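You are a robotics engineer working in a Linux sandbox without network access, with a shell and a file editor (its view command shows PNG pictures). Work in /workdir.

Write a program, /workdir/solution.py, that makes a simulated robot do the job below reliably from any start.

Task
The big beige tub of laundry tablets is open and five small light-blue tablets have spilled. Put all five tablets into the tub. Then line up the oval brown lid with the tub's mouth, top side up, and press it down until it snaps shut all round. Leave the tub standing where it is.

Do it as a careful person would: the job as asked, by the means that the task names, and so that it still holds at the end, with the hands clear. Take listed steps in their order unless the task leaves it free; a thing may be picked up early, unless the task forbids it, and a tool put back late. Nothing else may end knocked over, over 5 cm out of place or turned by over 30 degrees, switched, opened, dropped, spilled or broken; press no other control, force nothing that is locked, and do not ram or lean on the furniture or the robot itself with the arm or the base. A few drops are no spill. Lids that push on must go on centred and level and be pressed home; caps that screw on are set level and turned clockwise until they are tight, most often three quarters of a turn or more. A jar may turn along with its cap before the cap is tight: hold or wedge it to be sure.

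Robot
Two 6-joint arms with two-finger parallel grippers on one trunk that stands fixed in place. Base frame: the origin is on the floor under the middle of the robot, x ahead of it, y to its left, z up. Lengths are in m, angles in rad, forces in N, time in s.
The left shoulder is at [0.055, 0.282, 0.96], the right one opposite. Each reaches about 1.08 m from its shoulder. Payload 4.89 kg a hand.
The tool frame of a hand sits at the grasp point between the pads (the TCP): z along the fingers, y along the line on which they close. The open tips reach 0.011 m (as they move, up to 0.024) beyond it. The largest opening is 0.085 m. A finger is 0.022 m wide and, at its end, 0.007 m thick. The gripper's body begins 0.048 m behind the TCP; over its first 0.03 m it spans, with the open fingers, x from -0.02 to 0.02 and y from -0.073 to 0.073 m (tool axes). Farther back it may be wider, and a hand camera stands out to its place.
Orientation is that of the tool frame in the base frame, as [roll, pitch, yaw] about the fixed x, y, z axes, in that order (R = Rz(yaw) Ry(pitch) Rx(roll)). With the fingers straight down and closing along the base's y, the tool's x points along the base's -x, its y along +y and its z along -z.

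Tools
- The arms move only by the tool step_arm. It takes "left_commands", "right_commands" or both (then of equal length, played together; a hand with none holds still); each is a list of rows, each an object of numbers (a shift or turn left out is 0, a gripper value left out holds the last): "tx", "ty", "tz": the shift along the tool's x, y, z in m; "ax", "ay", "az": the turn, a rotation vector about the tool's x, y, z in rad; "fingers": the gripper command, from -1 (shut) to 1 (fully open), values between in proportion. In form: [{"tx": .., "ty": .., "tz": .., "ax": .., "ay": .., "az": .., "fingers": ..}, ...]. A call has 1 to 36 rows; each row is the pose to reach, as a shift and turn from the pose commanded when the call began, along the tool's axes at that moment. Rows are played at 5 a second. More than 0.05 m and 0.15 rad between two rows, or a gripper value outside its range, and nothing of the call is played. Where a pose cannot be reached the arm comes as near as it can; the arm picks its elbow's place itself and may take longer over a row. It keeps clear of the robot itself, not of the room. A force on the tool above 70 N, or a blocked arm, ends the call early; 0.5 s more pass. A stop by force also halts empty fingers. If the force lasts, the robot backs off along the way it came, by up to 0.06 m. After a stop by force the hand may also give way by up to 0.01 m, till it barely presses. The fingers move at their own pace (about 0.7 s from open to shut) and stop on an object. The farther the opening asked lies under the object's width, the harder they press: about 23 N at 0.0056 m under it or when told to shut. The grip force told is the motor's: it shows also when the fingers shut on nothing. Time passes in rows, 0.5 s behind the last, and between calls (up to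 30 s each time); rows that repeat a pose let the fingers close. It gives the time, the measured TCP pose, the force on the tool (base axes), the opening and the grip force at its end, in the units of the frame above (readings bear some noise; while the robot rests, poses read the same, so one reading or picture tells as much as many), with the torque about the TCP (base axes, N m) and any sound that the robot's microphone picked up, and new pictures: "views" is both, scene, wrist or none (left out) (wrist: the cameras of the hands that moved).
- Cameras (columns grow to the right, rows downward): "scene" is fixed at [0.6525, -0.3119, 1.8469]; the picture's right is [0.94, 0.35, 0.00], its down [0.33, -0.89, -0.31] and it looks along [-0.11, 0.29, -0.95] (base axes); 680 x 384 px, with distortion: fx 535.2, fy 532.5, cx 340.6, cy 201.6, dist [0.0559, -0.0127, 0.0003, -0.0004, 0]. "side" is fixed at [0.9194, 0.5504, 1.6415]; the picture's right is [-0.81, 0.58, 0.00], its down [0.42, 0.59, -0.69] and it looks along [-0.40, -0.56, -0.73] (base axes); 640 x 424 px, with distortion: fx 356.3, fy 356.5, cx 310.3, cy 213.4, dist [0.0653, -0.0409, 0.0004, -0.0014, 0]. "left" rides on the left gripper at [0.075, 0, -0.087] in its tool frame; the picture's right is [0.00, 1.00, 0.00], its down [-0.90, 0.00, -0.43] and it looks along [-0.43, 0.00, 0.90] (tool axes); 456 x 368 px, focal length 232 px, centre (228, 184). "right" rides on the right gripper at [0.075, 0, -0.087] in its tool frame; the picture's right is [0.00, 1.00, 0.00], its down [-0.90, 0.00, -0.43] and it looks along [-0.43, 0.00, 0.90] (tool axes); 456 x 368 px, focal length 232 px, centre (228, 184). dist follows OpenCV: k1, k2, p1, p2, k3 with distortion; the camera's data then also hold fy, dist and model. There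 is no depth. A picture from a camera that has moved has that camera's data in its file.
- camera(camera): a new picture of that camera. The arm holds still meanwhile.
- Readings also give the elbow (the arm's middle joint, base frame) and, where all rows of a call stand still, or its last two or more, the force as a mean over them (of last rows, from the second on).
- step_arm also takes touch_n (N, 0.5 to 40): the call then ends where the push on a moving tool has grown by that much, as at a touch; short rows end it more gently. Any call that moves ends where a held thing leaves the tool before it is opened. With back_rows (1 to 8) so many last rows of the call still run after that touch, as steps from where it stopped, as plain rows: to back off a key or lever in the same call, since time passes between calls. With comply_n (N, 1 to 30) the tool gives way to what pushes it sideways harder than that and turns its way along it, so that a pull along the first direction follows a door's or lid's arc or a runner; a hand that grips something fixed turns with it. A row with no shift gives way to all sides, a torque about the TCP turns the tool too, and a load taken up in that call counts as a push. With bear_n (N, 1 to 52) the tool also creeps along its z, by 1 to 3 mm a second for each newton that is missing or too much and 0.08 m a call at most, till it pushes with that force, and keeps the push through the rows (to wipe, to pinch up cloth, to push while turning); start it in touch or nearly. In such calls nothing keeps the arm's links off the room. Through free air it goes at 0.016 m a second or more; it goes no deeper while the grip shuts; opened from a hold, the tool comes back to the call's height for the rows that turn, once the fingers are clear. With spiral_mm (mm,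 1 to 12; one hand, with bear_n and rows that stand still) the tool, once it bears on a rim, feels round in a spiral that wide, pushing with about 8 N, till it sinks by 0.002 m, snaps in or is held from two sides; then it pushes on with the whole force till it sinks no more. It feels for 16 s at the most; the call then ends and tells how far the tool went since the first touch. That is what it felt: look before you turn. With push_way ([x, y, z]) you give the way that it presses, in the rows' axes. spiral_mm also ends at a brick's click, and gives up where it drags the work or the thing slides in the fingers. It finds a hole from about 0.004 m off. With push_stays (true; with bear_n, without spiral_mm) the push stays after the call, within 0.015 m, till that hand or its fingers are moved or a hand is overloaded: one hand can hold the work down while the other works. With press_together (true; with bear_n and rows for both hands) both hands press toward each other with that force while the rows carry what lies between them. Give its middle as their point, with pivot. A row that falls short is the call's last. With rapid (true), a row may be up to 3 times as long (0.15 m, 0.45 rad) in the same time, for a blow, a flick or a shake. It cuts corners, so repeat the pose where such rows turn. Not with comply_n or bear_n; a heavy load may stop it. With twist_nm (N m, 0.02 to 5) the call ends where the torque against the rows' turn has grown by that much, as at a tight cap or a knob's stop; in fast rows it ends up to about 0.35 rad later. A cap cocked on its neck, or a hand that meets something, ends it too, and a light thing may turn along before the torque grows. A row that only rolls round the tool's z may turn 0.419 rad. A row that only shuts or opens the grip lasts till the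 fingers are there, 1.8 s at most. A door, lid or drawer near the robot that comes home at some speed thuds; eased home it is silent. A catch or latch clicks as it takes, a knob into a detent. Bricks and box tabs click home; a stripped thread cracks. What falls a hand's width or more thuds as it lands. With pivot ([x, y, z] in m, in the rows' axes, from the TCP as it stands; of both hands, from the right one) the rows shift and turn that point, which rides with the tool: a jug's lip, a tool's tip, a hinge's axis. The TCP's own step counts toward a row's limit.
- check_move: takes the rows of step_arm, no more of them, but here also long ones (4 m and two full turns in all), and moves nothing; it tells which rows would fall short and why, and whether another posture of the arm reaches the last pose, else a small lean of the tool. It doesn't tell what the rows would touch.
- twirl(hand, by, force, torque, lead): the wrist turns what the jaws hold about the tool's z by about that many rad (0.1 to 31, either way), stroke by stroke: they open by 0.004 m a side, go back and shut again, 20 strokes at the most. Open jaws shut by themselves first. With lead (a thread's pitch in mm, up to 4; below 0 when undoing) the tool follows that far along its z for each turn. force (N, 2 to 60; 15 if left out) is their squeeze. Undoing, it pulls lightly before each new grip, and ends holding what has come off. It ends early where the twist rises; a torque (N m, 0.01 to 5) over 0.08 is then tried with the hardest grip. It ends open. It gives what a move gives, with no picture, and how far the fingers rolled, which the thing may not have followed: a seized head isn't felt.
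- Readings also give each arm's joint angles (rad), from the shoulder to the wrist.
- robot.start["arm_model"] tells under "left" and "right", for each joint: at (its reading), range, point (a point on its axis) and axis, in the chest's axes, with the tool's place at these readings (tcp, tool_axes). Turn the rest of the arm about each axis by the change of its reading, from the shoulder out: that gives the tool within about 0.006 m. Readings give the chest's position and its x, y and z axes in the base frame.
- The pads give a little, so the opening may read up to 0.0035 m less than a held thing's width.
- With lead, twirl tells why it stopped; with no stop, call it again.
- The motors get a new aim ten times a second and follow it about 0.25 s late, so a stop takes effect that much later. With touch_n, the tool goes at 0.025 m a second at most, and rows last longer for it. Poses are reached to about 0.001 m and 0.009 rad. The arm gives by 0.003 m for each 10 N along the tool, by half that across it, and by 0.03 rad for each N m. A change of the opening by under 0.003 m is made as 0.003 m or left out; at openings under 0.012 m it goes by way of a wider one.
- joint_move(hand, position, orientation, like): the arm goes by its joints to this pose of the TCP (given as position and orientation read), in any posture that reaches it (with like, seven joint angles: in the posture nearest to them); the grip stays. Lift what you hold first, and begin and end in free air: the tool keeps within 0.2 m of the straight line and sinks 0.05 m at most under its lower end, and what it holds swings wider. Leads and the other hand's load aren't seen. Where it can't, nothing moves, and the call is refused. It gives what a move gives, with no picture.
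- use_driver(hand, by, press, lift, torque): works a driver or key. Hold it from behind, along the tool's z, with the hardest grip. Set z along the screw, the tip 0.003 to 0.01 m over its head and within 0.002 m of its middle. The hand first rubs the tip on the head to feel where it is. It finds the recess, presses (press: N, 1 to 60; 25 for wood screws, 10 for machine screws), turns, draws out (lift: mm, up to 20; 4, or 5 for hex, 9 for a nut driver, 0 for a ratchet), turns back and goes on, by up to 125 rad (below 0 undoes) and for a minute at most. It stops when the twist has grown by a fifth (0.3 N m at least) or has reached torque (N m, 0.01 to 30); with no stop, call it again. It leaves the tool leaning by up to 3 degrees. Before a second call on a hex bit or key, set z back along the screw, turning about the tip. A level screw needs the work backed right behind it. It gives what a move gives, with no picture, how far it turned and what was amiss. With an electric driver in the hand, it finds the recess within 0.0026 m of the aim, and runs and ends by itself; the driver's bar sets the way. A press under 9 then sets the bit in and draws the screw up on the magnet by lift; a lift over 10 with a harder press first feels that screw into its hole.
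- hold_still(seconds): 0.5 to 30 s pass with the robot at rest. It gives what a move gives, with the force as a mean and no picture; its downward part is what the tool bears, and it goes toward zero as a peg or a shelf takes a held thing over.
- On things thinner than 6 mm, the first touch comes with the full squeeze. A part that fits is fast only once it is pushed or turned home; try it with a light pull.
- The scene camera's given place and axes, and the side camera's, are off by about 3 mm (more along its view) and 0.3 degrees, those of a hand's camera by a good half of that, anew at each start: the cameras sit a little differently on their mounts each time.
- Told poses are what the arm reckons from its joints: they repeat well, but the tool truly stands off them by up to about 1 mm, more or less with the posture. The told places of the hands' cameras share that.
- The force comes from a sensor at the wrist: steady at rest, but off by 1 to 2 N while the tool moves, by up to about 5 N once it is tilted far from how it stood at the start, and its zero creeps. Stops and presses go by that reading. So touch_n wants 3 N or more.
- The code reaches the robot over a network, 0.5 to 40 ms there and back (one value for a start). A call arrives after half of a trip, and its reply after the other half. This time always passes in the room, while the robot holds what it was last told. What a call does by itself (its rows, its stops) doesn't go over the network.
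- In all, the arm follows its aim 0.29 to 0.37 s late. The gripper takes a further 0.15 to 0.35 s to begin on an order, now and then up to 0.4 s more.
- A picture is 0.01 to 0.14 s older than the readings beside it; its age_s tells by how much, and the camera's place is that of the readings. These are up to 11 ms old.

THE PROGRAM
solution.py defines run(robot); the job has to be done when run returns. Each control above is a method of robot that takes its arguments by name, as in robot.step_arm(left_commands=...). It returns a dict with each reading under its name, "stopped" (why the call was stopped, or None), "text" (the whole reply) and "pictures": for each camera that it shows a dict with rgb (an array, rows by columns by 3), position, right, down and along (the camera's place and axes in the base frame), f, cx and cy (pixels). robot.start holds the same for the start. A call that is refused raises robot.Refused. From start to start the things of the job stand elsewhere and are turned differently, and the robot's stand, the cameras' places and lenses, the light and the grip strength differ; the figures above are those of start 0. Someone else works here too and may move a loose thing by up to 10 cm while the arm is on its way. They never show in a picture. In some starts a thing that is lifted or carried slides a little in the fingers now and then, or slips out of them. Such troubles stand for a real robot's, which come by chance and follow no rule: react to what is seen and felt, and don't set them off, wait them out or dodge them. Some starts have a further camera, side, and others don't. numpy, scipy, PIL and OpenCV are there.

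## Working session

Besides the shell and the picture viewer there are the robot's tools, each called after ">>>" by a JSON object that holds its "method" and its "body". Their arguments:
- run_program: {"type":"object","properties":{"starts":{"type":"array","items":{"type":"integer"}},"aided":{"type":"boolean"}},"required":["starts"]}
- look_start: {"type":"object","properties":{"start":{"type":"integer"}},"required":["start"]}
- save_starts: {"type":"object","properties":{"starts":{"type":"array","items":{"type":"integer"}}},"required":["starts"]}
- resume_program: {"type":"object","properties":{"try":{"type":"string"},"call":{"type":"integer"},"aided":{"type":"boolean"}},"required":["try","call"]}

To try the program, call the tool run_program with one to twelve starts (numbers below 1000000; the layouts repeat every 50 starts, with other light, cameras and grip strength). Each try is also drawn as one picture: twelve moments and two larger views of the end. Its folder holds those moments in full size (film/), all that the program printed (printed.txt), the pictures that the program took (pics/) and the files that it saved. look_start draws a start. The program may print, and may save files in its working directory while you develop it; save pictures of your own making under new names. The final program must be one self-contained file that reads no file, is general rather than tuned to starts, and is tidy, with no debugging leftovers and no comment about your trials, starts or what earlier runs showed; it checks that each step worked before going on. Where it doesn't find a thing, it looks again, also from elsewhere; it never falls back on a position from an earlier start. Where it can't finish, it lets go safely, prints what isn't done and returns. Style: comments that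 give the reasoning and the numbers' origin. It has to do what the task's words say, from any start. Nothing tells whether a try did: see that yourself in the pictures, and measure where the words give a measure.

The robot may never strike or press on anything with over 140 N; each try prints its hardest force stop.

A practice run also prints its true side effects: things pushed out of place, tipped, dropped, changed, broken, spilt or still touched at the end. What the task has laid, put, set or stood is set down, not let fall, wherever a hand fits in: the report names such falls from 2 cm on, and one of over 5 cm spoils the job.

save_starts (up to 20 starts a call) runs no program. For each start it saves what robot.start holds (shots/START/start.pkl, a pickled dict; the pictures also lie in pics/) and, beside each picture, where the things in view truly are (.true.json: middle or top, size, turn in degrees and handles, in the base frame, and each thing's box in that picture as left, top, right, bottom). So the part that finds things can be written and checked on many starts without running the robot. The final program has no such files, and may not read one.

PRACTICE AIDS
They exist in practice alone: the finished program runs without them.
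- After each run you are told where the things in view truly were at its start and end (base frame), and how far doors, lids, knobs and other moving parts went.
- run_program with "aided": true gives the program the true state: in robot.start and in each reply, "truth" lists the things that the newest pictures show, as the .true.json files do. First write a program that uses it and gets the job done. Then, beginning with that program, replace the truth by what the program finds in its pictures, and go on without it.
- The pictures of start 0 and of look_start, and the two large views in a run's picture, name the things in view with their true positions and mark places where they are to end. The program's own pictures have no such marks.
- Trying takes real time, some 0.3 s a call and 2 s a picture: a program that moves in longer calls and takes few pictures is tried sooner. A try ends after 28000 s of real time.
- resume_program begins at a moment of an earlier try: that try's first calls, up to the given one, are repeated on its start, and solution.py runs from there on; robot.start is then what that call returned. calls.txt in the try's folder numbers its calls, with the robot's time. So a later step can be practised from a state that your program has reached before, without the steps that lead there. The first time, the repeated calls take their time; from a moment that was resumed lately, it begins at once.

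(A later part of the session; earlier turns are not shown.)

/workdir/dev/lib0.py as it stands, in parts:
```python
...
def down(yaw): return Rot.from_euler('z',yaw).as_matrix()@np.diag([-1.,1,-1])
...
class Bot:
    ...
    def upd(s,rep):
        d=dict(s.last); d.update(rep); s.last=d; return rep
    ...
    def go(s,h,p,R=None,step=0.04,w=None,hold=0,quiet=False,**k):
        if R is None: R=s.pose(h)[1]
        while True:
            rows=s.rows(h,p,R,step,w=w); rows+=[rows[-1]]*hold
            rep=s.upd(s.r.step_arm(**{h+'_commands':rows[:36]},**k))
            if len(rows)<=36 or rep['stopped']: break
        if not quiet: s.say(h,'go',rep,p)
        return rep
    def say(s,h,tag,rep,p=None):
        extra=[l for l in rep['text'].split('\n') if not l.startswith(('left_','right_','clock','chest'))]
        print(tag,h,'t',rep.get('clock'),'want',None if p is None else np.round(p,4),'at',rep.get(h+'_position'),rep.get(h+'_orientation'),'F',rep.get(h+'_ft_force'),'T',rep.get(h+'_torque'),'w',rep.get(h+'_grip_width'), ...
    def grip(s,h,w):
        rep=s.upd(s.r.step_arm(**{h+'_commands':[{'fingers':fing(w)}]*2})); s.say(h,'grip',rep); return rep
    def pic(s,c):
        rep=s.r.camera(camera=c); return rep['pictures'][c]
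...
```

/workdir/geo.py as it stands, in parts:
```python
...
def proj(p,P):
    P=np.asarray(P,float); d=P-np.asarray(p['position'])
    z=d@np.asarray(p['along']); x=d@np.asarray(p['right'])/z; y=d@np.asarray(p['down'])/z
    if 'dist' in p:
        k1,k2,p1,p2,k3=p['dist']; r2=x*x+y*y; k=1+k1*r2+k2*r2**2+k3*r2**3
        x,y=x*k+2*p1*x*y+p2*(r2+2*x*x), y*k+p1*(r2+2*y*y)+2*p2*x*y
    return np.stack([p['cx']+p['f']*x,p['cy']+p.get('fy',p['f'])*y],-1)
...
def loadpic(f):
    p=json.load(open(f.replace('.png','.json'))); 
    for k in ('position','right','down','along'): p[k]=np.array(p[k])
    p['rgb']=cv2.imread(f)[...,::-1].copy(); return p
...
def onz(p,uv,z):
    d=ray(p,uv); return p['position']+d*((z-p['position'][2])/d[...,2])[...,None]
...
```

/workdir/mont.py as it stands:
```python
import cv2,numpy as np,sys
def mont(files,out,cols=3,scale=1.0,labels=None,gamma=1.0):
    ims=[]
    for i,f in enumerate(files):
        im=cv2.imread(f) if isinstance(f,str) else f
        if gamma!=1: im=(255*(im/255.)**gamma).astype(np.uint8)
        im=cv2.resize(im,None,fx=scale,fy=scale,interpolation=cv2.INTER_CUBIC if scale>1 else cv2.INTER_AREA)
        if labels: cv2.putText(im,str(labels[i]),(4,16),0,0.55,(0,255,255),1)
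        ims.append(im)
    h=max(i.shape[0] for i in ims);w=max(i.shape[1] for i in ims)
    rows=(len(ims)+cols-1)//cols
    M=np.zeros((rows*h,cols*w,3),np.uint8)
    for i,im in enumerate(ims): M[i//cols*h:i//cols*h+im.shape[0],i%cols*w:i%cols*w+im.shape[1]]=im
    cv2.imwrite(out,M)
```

>>> {"method": "run_program", "body": {"starts": [0], "aided": true}}

```text
start 0: the program ran to its end; ended at 24 s after 20 calls; force stops 0; side effects: none; picture: runs/005_start0/film.png
truly, at the start (base frame, m): laundry tablet middle [0.817, 0.263, 0.775], turned -114.0 degrees; laundry tablet tub middle [0.62, -0.024, 0.872], turned 91.0 degrees; laundry tablet middle [0.695, 0.197, 0.775], turned 148.0 degrees; laundry tablet middle [0.669, 0.276, 0.775], turned 91.0 degrees; laundry tablet middle [0.834, 0.05, 0.775], turned 40.0 degrees; laundry tablet middle [0.632, 0.156, 0.775], turned 103.0 degrees
truly, at the end (base frame, m): laundry tablet middle [0.817, 0.263, 0.775], turned -114.0 degrees; laundry tablet tub middle [0.62, -0.024, 0.872], turned 91.0 degrees; laundry tablet middle [0.695, 0.197, 0.775], turned 148.0 degrees; laundry tablet middle [0.669, 0.276, 0.775], turned 91.0 degrees; laundry tablet middle [0.834, 0.05, 0.775], turned 40.0 degrees; laundry tablet middle [0.632, 0.156, 0.775], turned 103.0 degrees; ironing board middle [0.694, -0.186, 0.743], turned -90.0 degrees; tablet tub lid middle [0.65, -0.25, 0.776], turned -90.0 degrees
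truly, parts that move: clothes peg jaw turns from 0 (shut) to 18 (open) degrees: -0 at the start, -0 to -0 on the way, -0 at the end; clothes peg jaw turns from 0 (shut) to 18 (open) degrees: -0 at the start, -0 to -0 on the way, -0 at the end; clothes peg jaw turns from 0 (shut) to 18 (open) degrees: -0 at the start, -0 to -0 on the way, -0 at the end; clothes peg jaw turns from 0 (shut) to 18 (open) degrees: -0 at the start, -0 to -0 on the way, -0 at the end; clothes peg jaw turns from 0 (shut) to 18 (open) degrees: -0 at the start, -0 to -0 on the way, -0 at the end; iron dial turns from 0 (shut) to 180 (open) degrees: 180 at the start, 180 to 180 on the way, 180 at the end; iron box flap turns from 0 (shut) to 150 (open) degrees: 11.9 at the start, 11.9 to 11.9 on the way, 11.9 at the end; iron box lid turns from 0 (shut) to 110 (open) degrees: 100 at the start, 100 to 100 on the way, 100 at the end
] [-3.14, 0.284, -3.14] F [1.5, -0.4, -0.1] T [0.05, 0.19, -0.01] w 0.0851 0.0 q [0.08, 0.354, 0.0, 2.072, 2.71, 1.595, 0.075] stop None ["right joints allow a turn about the tool's z of: [2.967, -3.142]"]
taken dict_keys(['stopped', 'text', 'taken', 'truth', 'pictures'])
go right t 9.5 want [ 0.5707 -0.2433  0.8296] at [0.5714, -0.2434, 0.8298] [-3.112, 0.592, 3.135] F [2.7, -0.9, -0.9] T [0.12, 0.25, 0.02] w 0.0851 0.1 q [0.131, 0.44, 0.0, 2.356, 3.381, 1.676, 0.115] stop None ["right joints allow a turn about the tool's z of: [2.793, -3.142]"]
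go right t 10.6 want [ 0.5547 -0.2431  0.8105] at [0.5546, -0.2426, 0.8102] [-3.101, 0.819, -3.141] F [3.0, -0.6, -0.5] T [0.05, 0.26, 0.01] w 0.0851 0.2 q [0.161, 0.661, 0.0, 2.445, 3.913, 1.726, 0.11] stop None ["right joints allow a turn about the tool's z of: [2.793, -3.142]"]
go right t 13.6 want [ 0.48 -0.22  1.  ] at [0.4806, -0.2212, 0.9998] [3.138, 0.004, 3.14] F [1.0, -0.3, -1.4] T [0.03, 0.15, -0.02] w 0.0851 0.0 q [0.148, -0.049, 0.0, 1.993, 1.95, 1.569, 0.15] stop None ["right joints allow a turn about the tool's z of: [2.793, -3.142]"]
go right t 15.3 want [ 0.45 -0.2   1.15] at [0.4499, -0.1994, 1.1496] [3.142, 0.002, 3.14] F [-0.1, 0.1, -0.7] T [-0.02, -0.02, -0.02] w 0.0851 0.1 q [0.211, -0.152, 0.0, 1.695, 1.543, 1.571, 0.213] stop None ["right joints allow a turn about the tool's z of: [2.793, -3.142]"]
go right t 17.7 want [ 0.6504 -0.024   1.0492] at [0.6497, -0.0234, 1.0475] [3.14, -0.452, -3.14] F [-0.9, 0.3, -1.4] T [-0.07, -0.04, 0.04] w 0.0851 0.3 q [0.349, 0.817, 0.0, 0.611, 1.0, 1.419, 0.316] stop None ["right joints allow a turn about the tool's z of: [2.618, -3.316]"]
go right t 19.4 want [ 0.6108 -0.024   1.0484] at [0.6107, -0.0246, 1.0494] [3.14, 0.072, -3.14] F [1.3, 0.2, -0.4] T [-0.02, 0.19, -0.01] w 0.0851 0.1 q [0.435, 0.398, 0.0, 1.347, 1.808, 1.599, 0.431] stop None ["right joints allow a turn about the tool's z of: [2.618, -3.491]"]
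go right t 21.2 want [ 0.42 -0.03  1.1 ] at [0.42, -0.03, 1.0995] [3.14, 0.004, -3.14] F [0.2, 0.1, -0.3] T [-0.01, 0.04, -0.01] w 0.0851 0.0 q [0.571, 0.056, 0.0, 1.625, 1.684, 1.573, 0.571] stop None ["right joints allow a turn about the tool's z of: [2.443, -3.491]"]
go right t 24.2 want [ 0.4733 -0.024   1.0012] at [0.4724, -0.0239, 1.0014] [-3.136, 0.691, -3.14] F [2.5, -1.0, -1.1] T [0.1, 0.19, 0.04] w 0.0851 0.0 q [0.707, 0.15, 0.0, 2.096, 2.803, 2.002, 0.583] stop None ["right joints allow a turn about the tool's z of: [2.443, -3.491]"]
```

```bash
cd /workdir; ls runs/005_start0 runs/005_start0/pics; cat runs/005_start0/calls.txt | head -30; head -12 runs/005_start0/printed.txt | cut -c1-400; python3 -c "
from mont import *
import glob
f=sorted(glob.glob('runs/005_start0/pics/*right.png'))[1:]
print(f)
mont(f[:4],'v/a.png',2,2,None,0.8)
mont(f[4:],'v/b.png',2,2,None,0.8)
"
```

```text
runs/005_start0:
calls.txt
film
film.png
pics
printed.txt
solution.py

runs/005_start0/pics:
000_left.json
000_left.png
000_right.json
000_right.png
000_scene.json
000_scene.png
000_side.json
000_side.png
005_right.json
005_right.png
007_right.json
007_right.png
009_right.json
009_right.png
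011_right.json
011_right.png
016_right.json
016_right.png
019_right.json
019_right.png
022_right.json
022_right.png
023_side.json
023_side.png
1 1.7 s step_arm
2 3.8 s step_arm
3 6.2 s step_arm
4 6.2 s camera
5 8.1 s step_arm
6 8.2 s camera
7 9.5 s step_arm
8 9.5 s camera
9 10.6 s step_arm
10 10.6 s camera
11 13.6 s step_arm
12 15.3 s step_arm
13 17.7 s step_arm
14 17.7 s camera
15 19.4 s step_arm
16 19.5 s camera
17 21.2 s step_arm
18 24.2 s step_arm
19 24.2 s camera
20 24.2 s camera
[{'name': 'laundry tablet', 'centre': [0.817, 0.263, 0.775], 'size': [0.038, 0.028, 0.018], 'yaw': -114.0, 'tilt': 0, 'foot_top_z': [0.766, 0.784]}, {'name': 'laundry tablet tub', 'centre': [0.62, -0.024, 0.872], 'size': [0.216, 0.146, 0.212], 'yaw': 91.0, 'tilt': 0, 'foot_top_z': [0.766, 0.978]}, {'name': 'laundry tablet', 'centre': [0.695, 0.197, 0.775], 'size': [0.038, 0.028, 0.018], 'yaw': 148
go left t 1.7 want [0.4  0.4  1.25] at [0.3995, 0.3996, 1.25] [-3.139, 0.002, 3.14] F [-0.2, 0.0, -0.1] T [0.0, -0.05, 0.01] w 0.0851 0.1 q [-0.347, -0.374, 0.0, 1.59, 1.215, 1.567, -0.349] stop None ["left joints allow a turn about the tool's z of: [2.618, -3.316]"]
go right t 3.8 want [ 0.5  -0.22  1.1 ] at [0.5001, -0.2203, 1.1004] [3.142, -0.003, 3.141] F [0.4, -0.2, 0.1] T [0.03, 0.05, -0.01] w 0.0851 0.0 q [0.145, -0.059, 0.0, 1.735, 1.674, 1.571, 0.145] stop None ["right joints allow a turn about the tool's z of: [2.793, -3.142]"]
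go right t 6.2 want [ 0.6754 -0.247   0.8592] at [0.6765, -0.2463, 0.8591] [3.14, -0.44, -3.138] F [-0.9, 0.5, -0.5] T [-0.1, -0.08, 0.06] w 0.0851 0.0 q [0.054, 0.717, 0.0, 1.274, 1.552, 1.548, 0.047] stop None ["right joints allow a turn about the tool's z of: [2.967, -2.967]"]
taken dict_keys(['stopped', 'text', 'taken', 'truth', 'pictures'])
go right t 8.1 want [ 0.6165 -0.247   0.8576] at [0.6159, -0.2469, 0.858] [-3.14, 0.284, -3.14] F [1.5, -0.4, -0.1] T [0.05, 0.19, -0.01] w 0.0851 0.0 q [0.08, 0.354, 0.0, 2.072, 2.71, 1.595, 0.075] stop None ["right joints allow a turn about the tool's z of: [2.967, -3.142]"]
taken dict_keys(['stopped', 'text', 'taken', 'truth', 'pictures'])
go right t 9.5 want [ 0.5707 -0.2433  0.8296] at [0.5714, -0.2434, 0.8298] [-3.112, 0.592, 3.135] F [2.7, -0.9, -0.9] T [0.12, 0.25, 0.02] w 0.0851 0.1 q [0.131, 0.44, 0.0, 2.356, 3.381, 1.676, 0.115] stop None ["right joints allow a turn about the tool's z of: [2.793, -3.142]"]
go right t 10.6 want [ 0.5547 -0.2431  0.8105] at [0.5546, -0.2426, 0.8102] [-3.101, 0.819, -3.141] F [3.0, -0.6, -0.5] T [0.05, 0.26, 0.01] w 0.0851 0.2 q [0.161, 0.661, 0.0, 2.445, 3.913, 1.726, 0.11] stop None ["right joints allow a turn about the tool's z of: [2.793, -3.142]"]
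go right t 13.6 want [ 0.48 -0.22  1.  ] at [0.4806, -0.2212, 0.9998] [3.138, 0.004, 3.14] F [1.0, -0.3, -1.4] T [0.03, 0.15, -0.02] w 0.0851 0.0 q [0.148, -0.049, 0.0, 1.993, 1.95, 1.569, 0.15] stop None ["right joints allow a turn about the tool's z of: [2.793, -3.142]"]
go right t 15.3 want [ 0.45 -0.2   1.15] at [0.4499, -0.1994, 1.1496] [3.142, 0.002, 3.14] F [-0.1, 0.1, -0.7] T [-0.02, -0.02, -0.02] w 0.0851 0.1 q [0.211, -0.152, 0.0, 1.695, 1.543, 1.571, 0.213] stop None ["right joints allow a turn about the tool's z of: [2.793, -3.142]"]
go right t 17.7 want [ 0.6504 -0.024   1.0492] at [0.6497, -0.0234, 1.0475] [3.14, -0.452, -3.14] F [-0.9, 0.3, -1.4] T [-0.07, -0.04, 0.04] w 0.0851 0.3 q [0.349, 0.817, 0.0, 0.611, 1.0, 1.419, 0.316] stop None ["right joints allow a turn about the tool's z of: [2.618, -3.316]"]
['runs/005_start0/pics/005_right.png', 'runs/005_start0/pics/007_right.png', 'runs/005_start0/pics/009_right.png', 'runs/005_start0/pics/011_right.png', 'runs/005_start0/pics/016_right.png', 'runs/005_start0/pics/019_right.png', 'runs/005_start0/pics/022_right.png']
```

View /workdir/v/a.png

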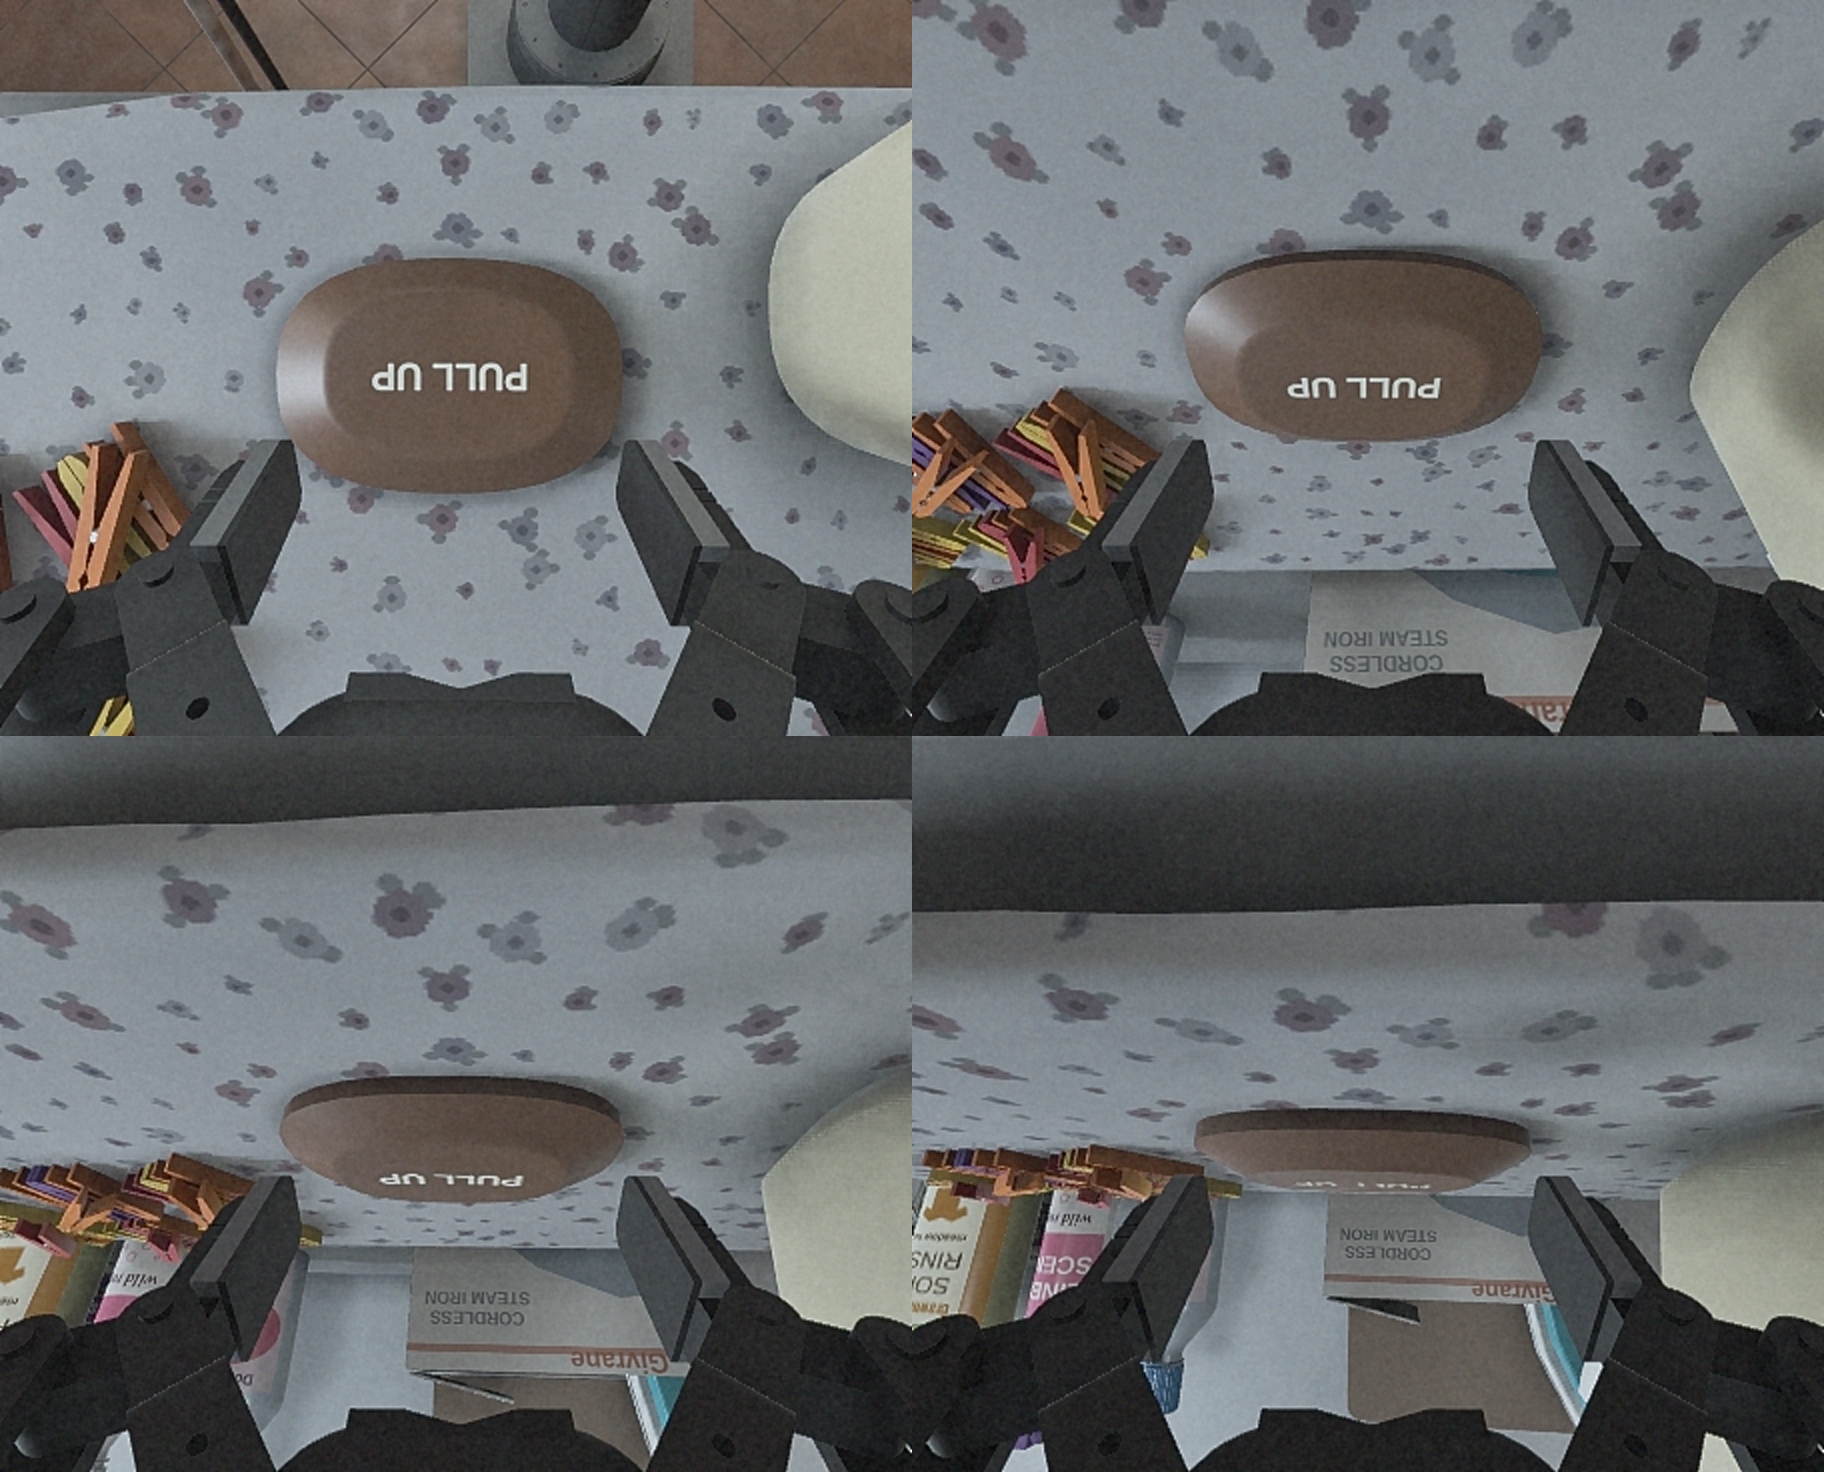

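View /workdir/v/b.png

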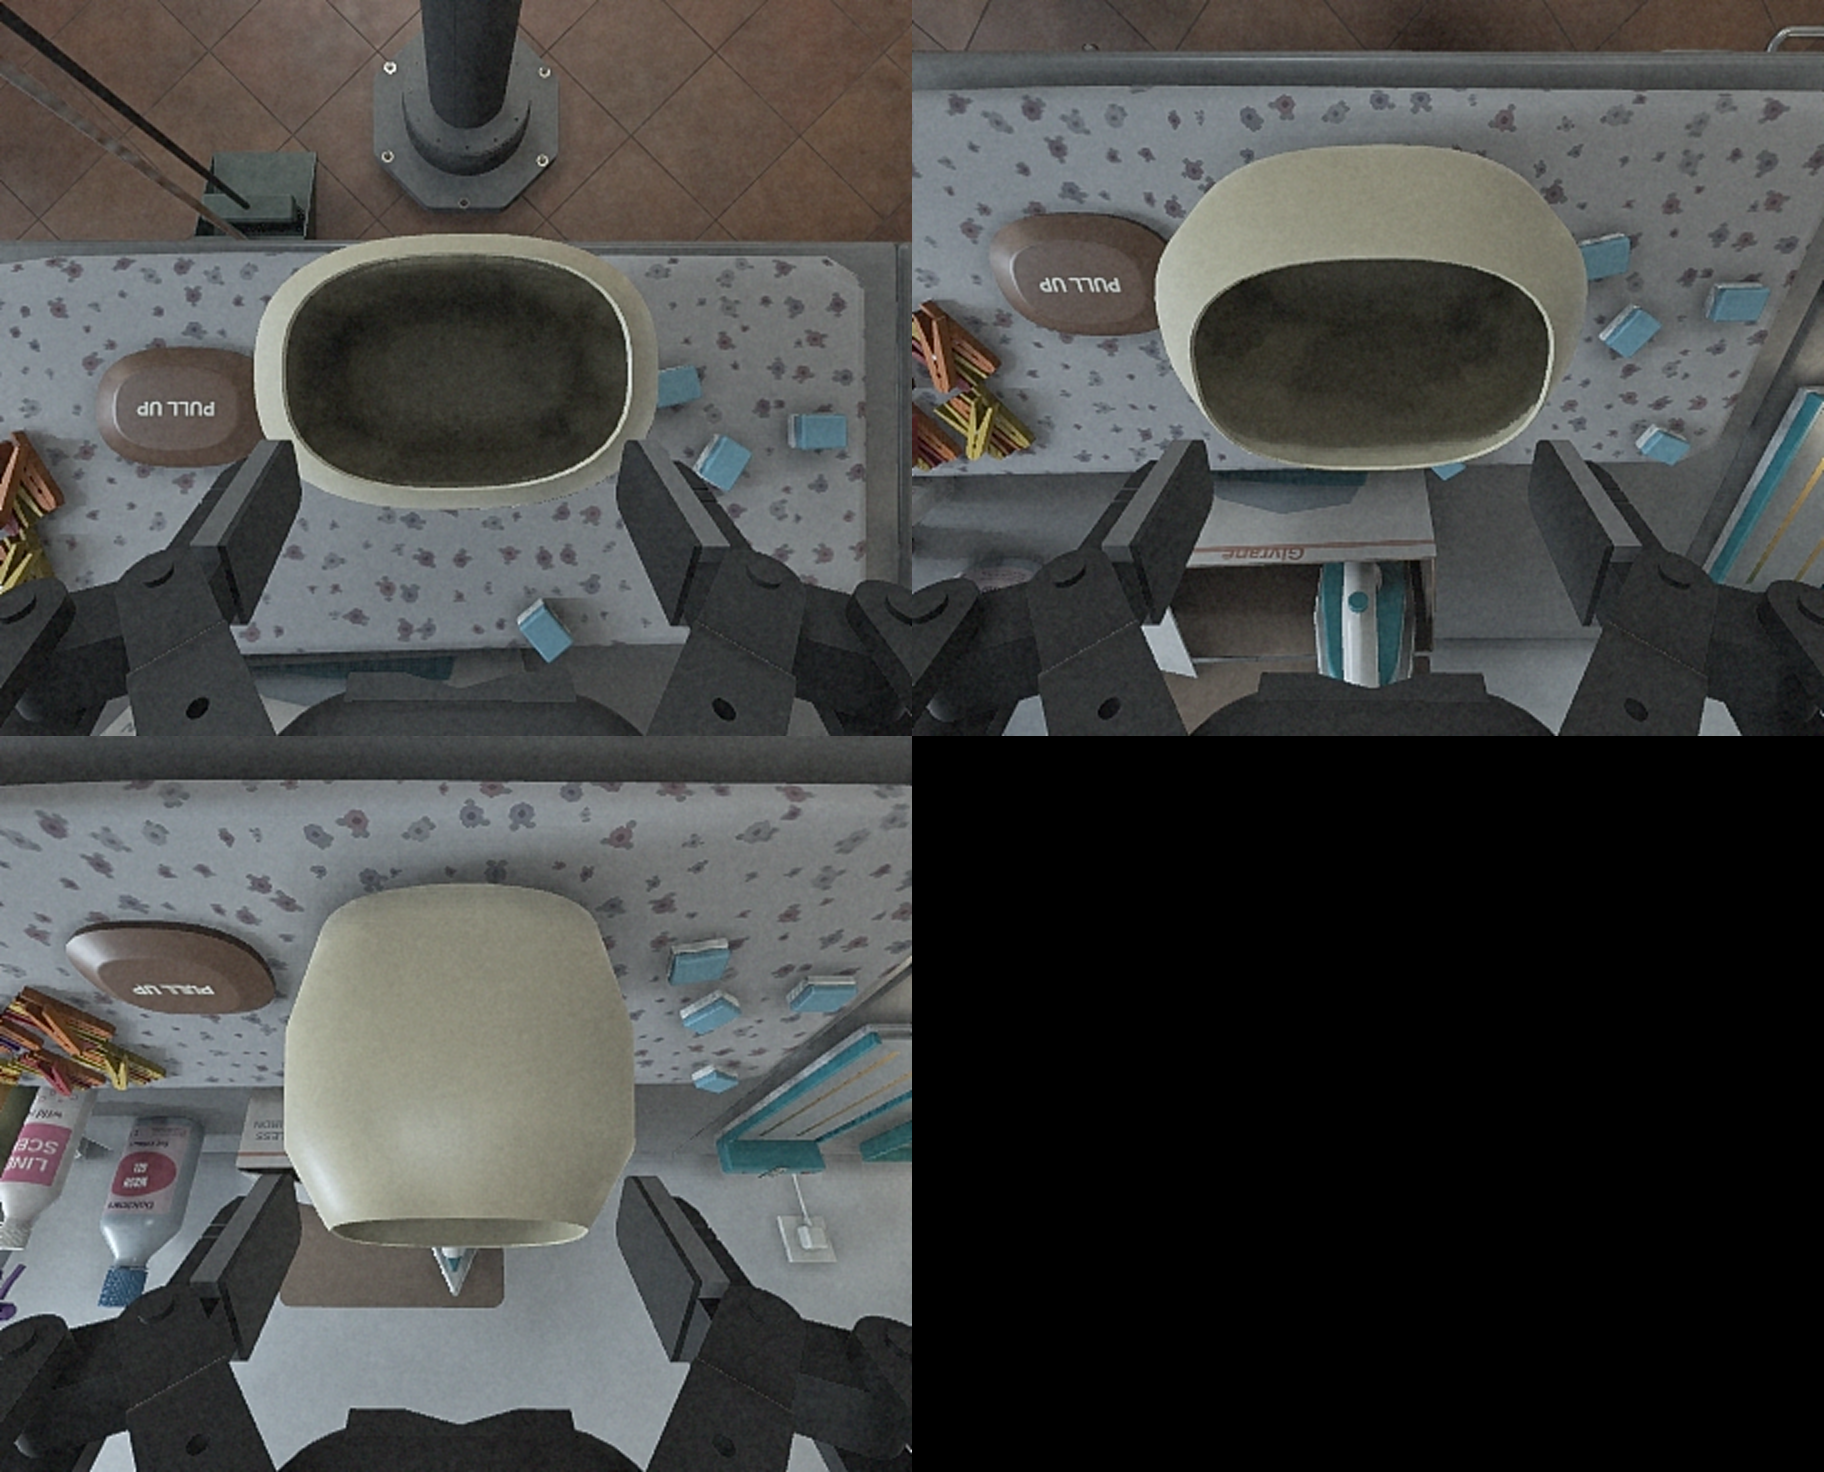

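```bash
cd /workdir; cat > meas.py <<'E'
from geo import *
from scipy.optimize import least_squares
from scipy.ndimage import map_coordinates
d='runs/005_start0/pics/'
def sup(a,b,n,t):
    c,s=np.cos(t),np.sin(t); return np.stack([a*np.sign(c)*abs(c)**(2/n),b*np.sign(s)*abs(s)**(2/n)],-1)
p=loadpic(d+'005_right.png')
im=p['rgb'].astype(float); red=(im[...,0]-im[...,2])/(im.sum(-1)+1)
m=(red>0.0).astype(np.uint8); m=cv2.morphologyEx(m,cv2.MORPH_OPEN,np.ones((3,3)))
n,l=cv2.connectedComponents(m); mm=(l==l[170,228]).astype(np.uint8)
c=max(cv2.findContours(mm,cv2.RETR_EXTERNAL,cv2.CHAIN_APPROX_NONE)[0],key=len)[:,0].astype(float)
# subpixel along the radial direction on luminance
g=im.mean(-1); cen=c.mean(0); pts=[]
for q in c:
    u=(q-cen)/np.linalg.norm(q-cen); s=np.arange(-3,3.01,0.1); v=map_coordinates(g,(q[1]+s*u[1],q[0]+s*u[0]),order=3)
    pts.append(q+u*s[np.argmax(np.gradient(v))])
pts=np.array(pts)
for z in (0.771,0.772,0.773):
  P=onz(p,pts,z)[:,:2]
  def res(x):
    q=P-x[:2]; cs,sn=np.cos(x[2]),np.sin(x[2]); u=q@[cs,sn]; v=q@[-sn,cs]
    r=(abs(u/x[3])**x[5]+abs(v/x[4])**x[5])**(1/x[5]); return (1-1/r)*np.hypot(u,v)
  r=least_squares(res,[0.65,-0.25,np.pi/2,0.073,0.05,2.6],loss='soft_l1',f_scale=0.0003); print(z,r.x.round(5),np.median(abs(r.fun)))
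# overlays
outs=[]
for f in ('007','009','011'):
    p=loadpic(d+f+'_right.png'); o=cv2.resize(p['rgb'][...,::-1],None,fx=5,fy=5,interpolation=cv2.INTER_CUBIC)
    o=(255*(o/255.)**0.7).astype(np.uint8)
    t=np.linspace(0,2*np.pi,60)
    for (a,b,z) in [(r.x[3],r.x[4],0.766),(r.x[3],r.x[4],0.772),(0.05,0.033,0.786)]:
        q=sup(a,b,r.x[5],t); P=np.c_[0.65-q[:,1],-0.25+q[:,0],np.full(60,z)]
        for u in (proj(p,P)+0.5)*5: cv2.circle(o,(int(u[0]),int(u[1])),1,(0,255,0),-1)
    outs.append(o[580:1180,600:1700])
cv2.imwrite('v/a.png',np.vstack(outs))
E
python3 meas.py
```

```text
0.771 [ 0.64955 -0.24846  1.56864  0.07311  0.05043  2.67776] 0.0004478368231225976
0.772 [ 0.64953 -0.24844  1.56864  0.07274  0.05017  2.6781 ] 0.00044652582132426
0.773 [ 0.64951 -0.24843  1.56864  0.07237  0.04992  2.67845] 0.0004439382049980553
```

View /workdir/v/a.png

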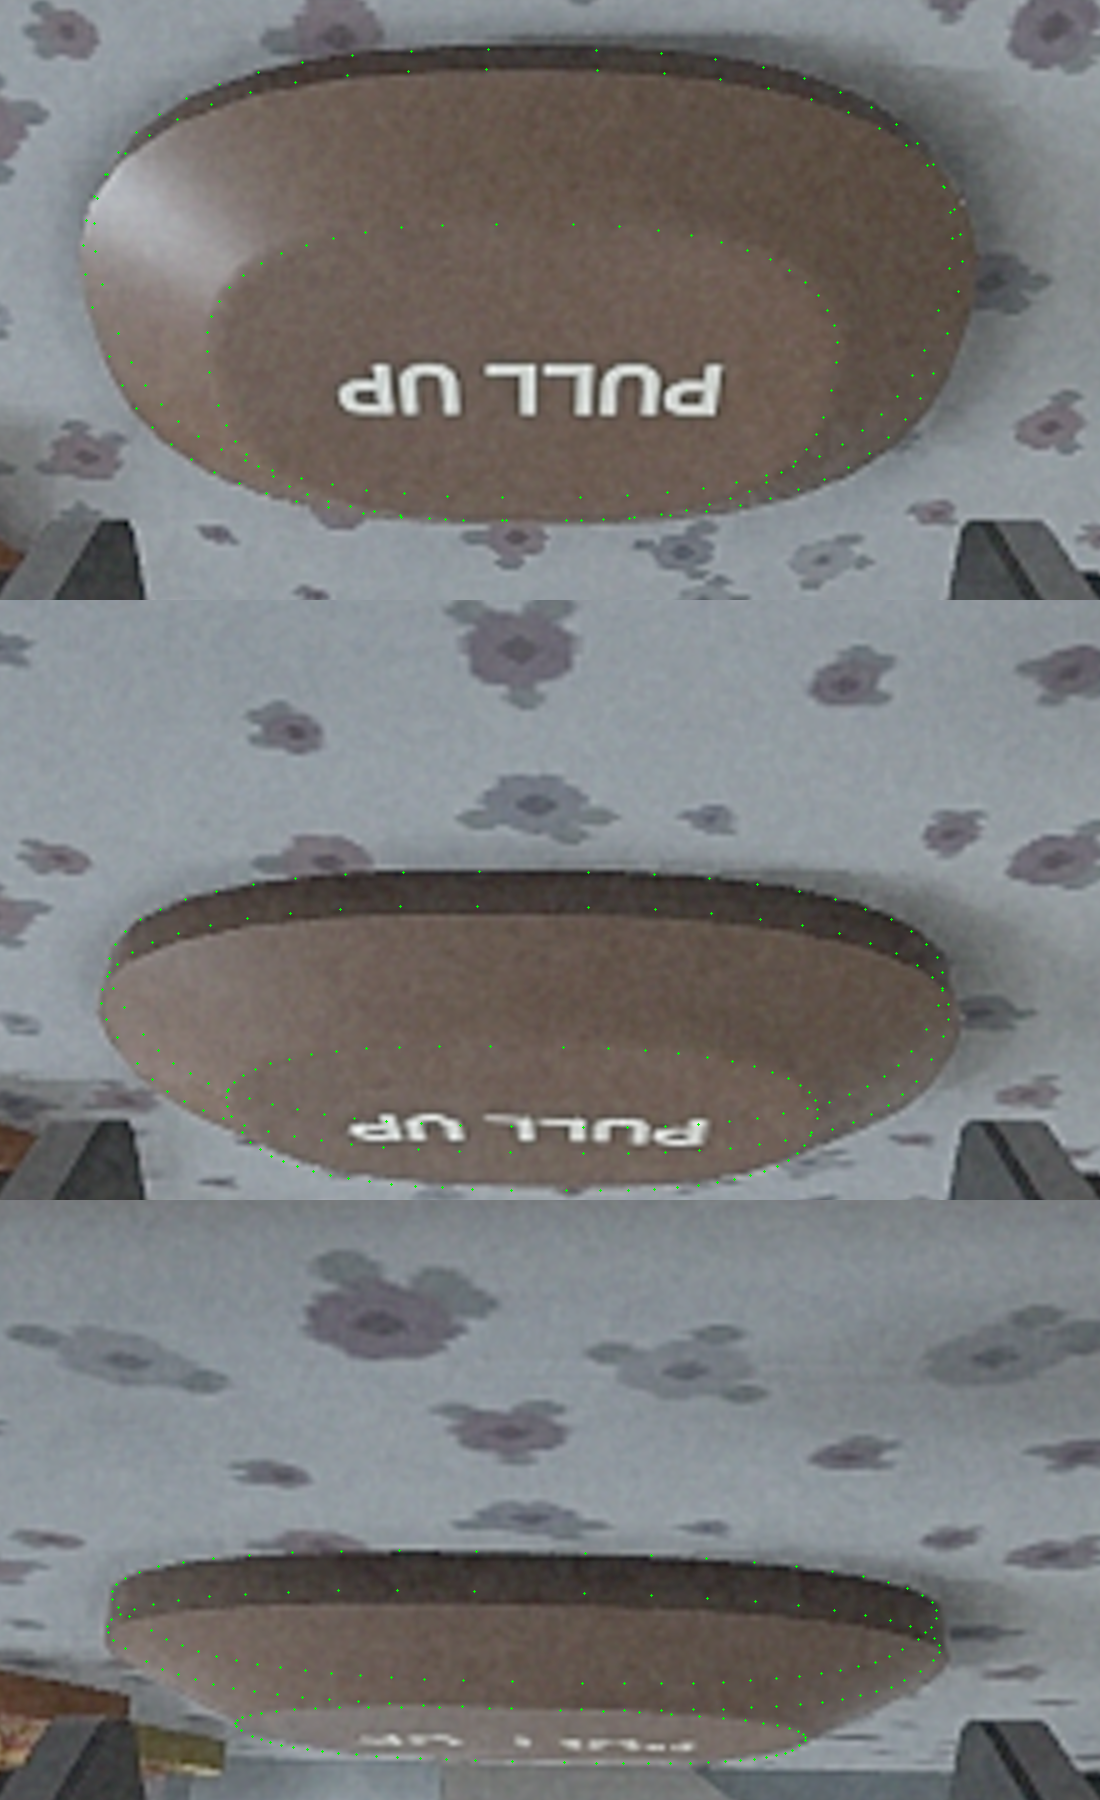

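```bash
cd /workdir; cat > dev/e2.py <<'E'
def run(robot):
    b=Bot(robot)
    # fingertip reach against opening
    b.go('left',[0.75,0.13,0.9],down(0))
    for w in (0.085,0.07,0.05,0.028,0.0):
        b.go('left',[0.75,0.13,0.80],down(0),w=w,hold=4,quiet=True)
        b.go('left',[0.75,0.13,0.765],down(0),step=0.002,touch_n=3)
    b.go('left',[0.75,0.13,0.9],down(0),w=0.085)
    b.go('left',[0.5,0.3,1.15],down(0))
    R=down(-np.pi/2)
    print(R)
    y=-0.25-0.066
    b.go('right',[0.65,y,1.0],R)
    b.go('right',[0.65,y,0.82],R,hold=1); b.pic('right')
    b.go('right',[0.65,y,0.7795],R,step=0.01,hold=1); b.pic('right')
    b.grip('right',0.07); b.pic('right')
    b.go('right',[0.65,y,0.81],R,step=0.005); b.pic('right'); b.pic('side')
    for i in range(3):
        b.say('right','hold',b.upd(robot.hold_still(seconds=5))); b.pic('right')
    print(robot.camera(camera='right').get('truth'))
E
cat dev/lib0.py dev/e2.py > solution.py
```

```text
(no output)
```

>>> {"method": "run_program", "body": {"starts": [0], "aided": true}}

```text
start 0: the program ran to its end; ended at 57 s after 30 calls; force stops 0; side effects: tab tub/cap is still touched; picture: runs/006_start0/film.png
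truly, at the start (base frame, m): laundry tablet middle [0.817, 0.263, 0.775], turned -114.0 degrees; laundry tablet tub middle [0.62, -0.024, 0.872], turned 91.0 degrees; laundry tablet middle [0.695, 0.197, 0.775], turned 148.0 degrees; laundry tablet middle [0.669, 0.276, 0.775], turned 91.0 degrees; laundry tablet middle [0.834, 0.05, 0.775], turned 40.0 degrees; laundry tablet middle [0.632, 0.156, 0.775], turned 103.0 degrees
truly, at the end (base frame, m): laundry tablet middle [0.817, 0.263, 0.775], turned -114.0 degrees; laundry tablet tub middle [0.62, -0.024, 0.872], turned 91.0 degrees; laundry tablet middle [0.695, 0.197, 0.775], turned 148.0 degrees; laundry tablet middle [0.669, 0.276, 0.775], turned 91.0 degrees; laundry tablet middle [0.834, 0.05, 0.775], turned 40.0 degrees; laundry tablet middle [0.632, 0.156, 0.775], turned 103.0 degrees; tablet tub lid middle [0.65, -0.25, 0.806], turned -89.0 degrees; clothes peg jaw middle [0.704, -0.374, 0.771], turned to -0.0 degrees (shut 0.0, open 18.0); clothes peg middle [0.707, -0.382, 0.771], turned 35.0 degrees; clothes peg middle [0.712, -0.389, 0.771], turned -145.0 degrees; clothes peg jaw middle [0.718, -0.39, 0.781], turned to -0.0 degrees (shut 0.0, open 18.0); clothes peg middle [0.714, -0.398, 0.781], turned -13.0 degrees; clothes peg jaw middle [0.715, -0.398, 0.771], turned to -0.0 degrees (shut 0.0, open 18.0); clothes peg jaw middle [0.725, -0.403, 0.771], turned to -0.0 degrees (shut 0.0, open 18.0); clothes peg middle [0.728, -0.412, 0.771], turned 34.0 degrees; clothes peg jaw middle [0.787, -0.369, 0.771], turned to -0.0 degrees (shut 0.0, open 18.0)
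truly, parts that move: iron dial turns from 0 (shut) to 180 (open) degrees: 180 at the start, 180 to 180 on the way, 180 at the end; iron box lid turns from 0 (shut) to 110 (open) degrees: 100 at the start, 100 to 100 on the way, 100 at the end; iron box flap turns from 0 (shut) to 150 (open) degrees: 11.9 at the start, 11.9 to 11.9 on the way, 11.9 at the end; contact plate of the iron dock slides from 0 (shut) to 4 (open) mm: -0 at the start, -0 to -0 on the way, -0 at the end; top desk drawer slides from 0 (shut) to 400 (open) mm: 0 at the start, 0 to 0 on the way, 0 at the end; wide desk drawer slides from 0 (shut) to 400 (open) mm: 0 at the start, 0 to 0 on the way, 0 at the end; clothes peg jaw turns from 0 (shut) to 18 (open) degrees: -0 at the start, -0 to -0 on the way, -0 at the end; clothes peg jaw turns from 0 (shut) to 18 (open) degrees: -0 at the start, -0 to -0 on the way, -0 at the end
one []
[{'name': 'laundry tablet', 'centre': [0.817, 0.263, 0.775], 'size': [0.038, 0.028, 0.018], 'yaw': -114.0, 'tilt': 0, 'foot_top_z': [0.766, 0.784]}, {'name': 'laundry tablet tub', 'centre': [0.62, -0.024, 0.872], 'size': [0.216, 0.146, 0.212], 'yaw': 91.0, 'tilt': 0, 'foot_top_z': [0.766, 0.978]}, {'name': 'laundry tablet', 'centre': [0.695, 0.197, 0.775], 'size': [0.038, 0.028, 0.018], 'yaw': 148.0, 'tilt': 0, 'foot_top_z': [0.766, 0.784]}, {'name': 'laundry tablet', 'centre': [0.669, 0.276, 0.775], 'size': [0.038, 0.028, 0.018], 'yaw': 91.0, 'tilt': 0, 'foot_top_z': [0.766, 0.784]}, {'name': 'laundry tablet', 'centre': [0.834, 0.05, 0.775], 'size': [0.038, 0.028, 0.018], 'yaw': 40.0, 'tilt': 0, 'foot_top_z': [0.766, 0.784]}, {'name': 'laundry tablet', 'centre': [0.632, 0.156, 0.775], 'size': [0.038, 0.028, 0.018], 'yaw': 103.0, 'tilt': 0, 'foot_top_z': [0.766, 0.784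]}, {'name': 'tablet tub lid', 'centre': [0.65, -0.25, 0.806], 'size': [0.148, 0.101, 0.02], 'yaw': -89.0, 'tilt': 1, 'foot_top_z': [0.795, 0.817]}, {'name': 'clothes peg jaw', 'centre': [0.704, -0.374, 0.771], 'moves': 'turns', 'axis': [0.0, 0.0, 1.0], 'pivot': [0.705, -0.379, 0.771], 'now': -0.0, 'shut_open': [0.0, 18.0]}, {'name': 'clothes peg', 'centre': [0.707, -0.382, 0.771], 'size': [0.072, 0.008, 0.01], 'yaw': 35.0, 'tilt': 0, 'foot_top_z': [0.766, 0.776]}, {'name': 'clothes peg', 'centre': [0.712, -0.389, 0.771], 'size': [0.072, 0.008, 0.01], 'yaw': -145.0, 'tilt': 0, 'foot_top_z': [0.766, 0.776]}, {'name': 'clothes peg jaw', 'centre': [0.718, -0.39, 0.781], 'moves': 'turns', 'axis': [0.0, 0.0, 1.0], 'pivot': [0.715, -0.393, 0.781], 'now': -0.0, 'shut_open': [0.0, 18.0]}, {'name': 'clothes peg', 'centre': [0.714, -0.398, 0.781], 'size': [0.072, 0.008, 0.01], 'yaw': -13.0, 'tilt': 0, 'foot_top_z': [0.776, 0.786]}, {'name': 'clothes peg jaw', 'centre': [0.715, -0.398, 0.771], 'moves': 'turns', 'axis': [0.0, 0.0, 1.0], 'pivot': [0.715, -0.393, 0.771], 'now': -0.0, 'shut_open': [0.0, 18.0]}, {'name': 'clothes peg jaw', 'centre': [0.725, -0.403, 0.771], 'moves': 'turns', 'axis': [0.0, 0.0, 1.0], 'pivot': [0.725, -0.408, 0.771], 'now': -0.0, 'shut_open': [0.0, 18.0]}, {'name': 'clothes peg', 'centre': [0.728, -0.412, 0.771], 'size': [0.072, 0.008, 0.01], 'yaw': 34.0, 'tilt': 0, 'foot_top_z': [0.766, 0.776]}, {'name': 'clothes peg jaw', 'centre': [0.787, -0.369, 0.771], 'moves': 'turns', 'axis': [0.0, 0.0, 1.0], 'pivot': [0.787, -0.374, 0.771], 'now': -0.0, 'shut_open': [0.0, 18.0]}]
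```

```bash
cd /workdir; grep -v "^\[{" runs/006_start0/printed.txt | sed -e 's/ q \[[^]]*\]//' -e 's/"[a-z]* joints allow[^"]*"//' | cut -c1-330; python3 -c "
from mont import *
import glob
f=sorted(glob.glob('runs/006_start0/pics/*right.png'))[1:]
print(f)
mont(f[:4]+f[-1:]+sorted(glob.glob('runs/006_start0/pics/*side.png'))[1:],'v/a.png',3,1,None,0.8)
"
```

```text
go left t 2.9 want [0.75 0.13 0.9 ] at [0.7501, 0.1295, 0.9] [3.14, -0.004, 3.14] F [0.0, 0.3, 0.2] T [-0.06, -0.01, -0.01] w 0.0851 0.0 stop None []
go left t 8.4 want [0.75  0.13  0.765] at [0.7504, 0.1302, 0.7766] [-3.141, -0.003, 3.14] F [0.1, 0.4, 1.2] T [-0.04, -0.02, 0.0] w 0.0851 0.1 stop stopped in row 15 (left hand): the force on the tool changed by as much as was asked; the commanded pose now lies on the row's line, as far along as the tool got [, "stopped in row 1
go left t 13.1 want [0.75  0.13  0.765] at [0.7502, 0.1303, 0.7821] [3.14, 0.002, -3.136] F [0.1, 0.3, 0.5] T [-0.06, 0.0, -0.02] w 0.0704 0.4 stop stopped in row 12 (left hand): the force on the tool changed by as much as was asked; the commanded pose now lies on the row's line, as far along as the tool got [, "stopped in row 1
go left t 17.2 want [0.75  0.13  0.765] at [0.7497, 0.129, 0.7868] [-3.141, 0.0, 3.138] F [0.0, 0.0, 0.5] T [-0.06, -0.03, 0.0] w 0.0504 0.8 stop stopped in row 9 (left hand): the force on the tool changed by as much as was asked; the commanded pose now lies on the row's line, as far along as the tool got [, "stopped in row 9 (l
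go left t 20.9 want [0.75  0.13  0.765] at [0.7499, 0.1307, 0.7895] [-3.141, 0.0, 3.14] F [0.4, 0.1, 0.7] T [-0.04, 0.03, -0.01] w 0.0283 0.0 stop stopped in row 8 (left hand): the force on the tool changed by as much as was asked; the commanded pose now lies on the row's line, as far along as the tool got [, "stopped in row 8 (
go left t 24.7 want [0.75  0.13  0.765] at [0.7501, 0.1297, 0.7898] [3.142, 0.0, -3.135] F [-0.1, 0.2, 0.8] T [-0.02, -0.09, 0.0] w 0.0 13.5 stop stopped in row 8 (left hand): the force on the tool changed by as much as was asked; the commanded pose now lies on the row's line, as far along as the tool got [, "stopped in row 8 (l
go left t 26.6 want [0.75 0.13 0.9 ] at [0.7499, 0.13, 0.9001] [3.14, -0.002, 3.14] F [-0.3, 0.1, -0.3] T [0.0, -0.05, 0.0] w 0.0851 0.2 stop None []
go left t 29.3 want [0.5  0.3  1.15] at [0.5005, 0.3013, 1.1498] [-3.141, 0.002, 3.14] F [-0.5, 0.2, -0.5] T [-0.02, -0.09, -0.02] w 0.0851 0.2 stop None []
[[-2.22044605e-16  1.00000000e+00  0.00000000e+00]
 [ 1.00000000e+00  2.22044605e-16  0.00000000e+00]
 [ 0.00000000e+00  0.00000000e+00 -1.00000000e+00]]
go right t 32.6 want [ 0.65  -0.316  1.   ] at [0.651, -0.3163, 1.0] [3.14, 0.0, 1.573] F [0.1, 0.0, -0.6] T [-0.02, -0.01, 0.0] w 0.0851 0.1 stop None []
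go right t 34.5 want [ 0.65  -0.316  0.82 ] at [0.6486, -0.3161, 0.8197] [3.14, 0.0, 1.574] F [0.6, -0.3, -0.4] T [0.04, 0.09, 0.01] w 0.0851 0.0 stop None []
go right t 36.5 want [ 0.65   -0.316   0.7795] at [0.65, -0.3157, 0.7793] [3.141, 0.0, 1.564] F [-0.1, 0.2, 0.2] T [-0.04, -0.01, 0.01] w 0.0851 0.1 stop None []
grip right t 38.6 want None at [0.65, -0.3156, 0.7796] [-3.141, 0.0, 1.566] F [-0.6, 0.4, 0.5] T [-0.04, -0.05, 0.03] w 0.078 21.9 stop None []
go right t 40.8 want [ 0.65  -0.316  0.81 ] at [0.6498, -0.3154, 0.8099] [-3.141, 0.0, 1.573] F [0.0, -0.2, -1.1] T [0.03, 0.01, -0.02] w 0.078 22.1 stop None []
hold right t 46.3 want None at [0.6499, -0.3155, 0.81] [-3.141, 0.0, 1.573] F [0.0, 0.1, -1.3] T [-0.03, 0.0, -0.02] w 0.078 22.5 stop None []
hold right t 51.8 want None at [0.6499, -0.3154, 0.81] [-3.141, 0.0, 1.573] F [0.0, -0.3, -1.6] T [0.03, 0.01, -0.02] w 0.078 22.0 stop None []
hold right t 57.4 want None at [0.6499, -0.3155, 0.81] [-3.141, 0.0, 1.573] F [-0.2, -0.2, -1.5] T [0.02, -0.02, -0.03] w 0.078 22.4 stop None []
['runs/006_start0/pics/022_right.png', 'runs/006_start0/pics/024_right.png', 'runs/006_start0/pics/026_right.png', 'runs/006_start0/pics/029_right.png', 'runs/006_start0/pics/033_right.png', 'runs/006_start0/pics/036_right.png', 'runs/006_start0/pics/039_right.png', 'runs/006_start0/pics/040_right.png']
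```

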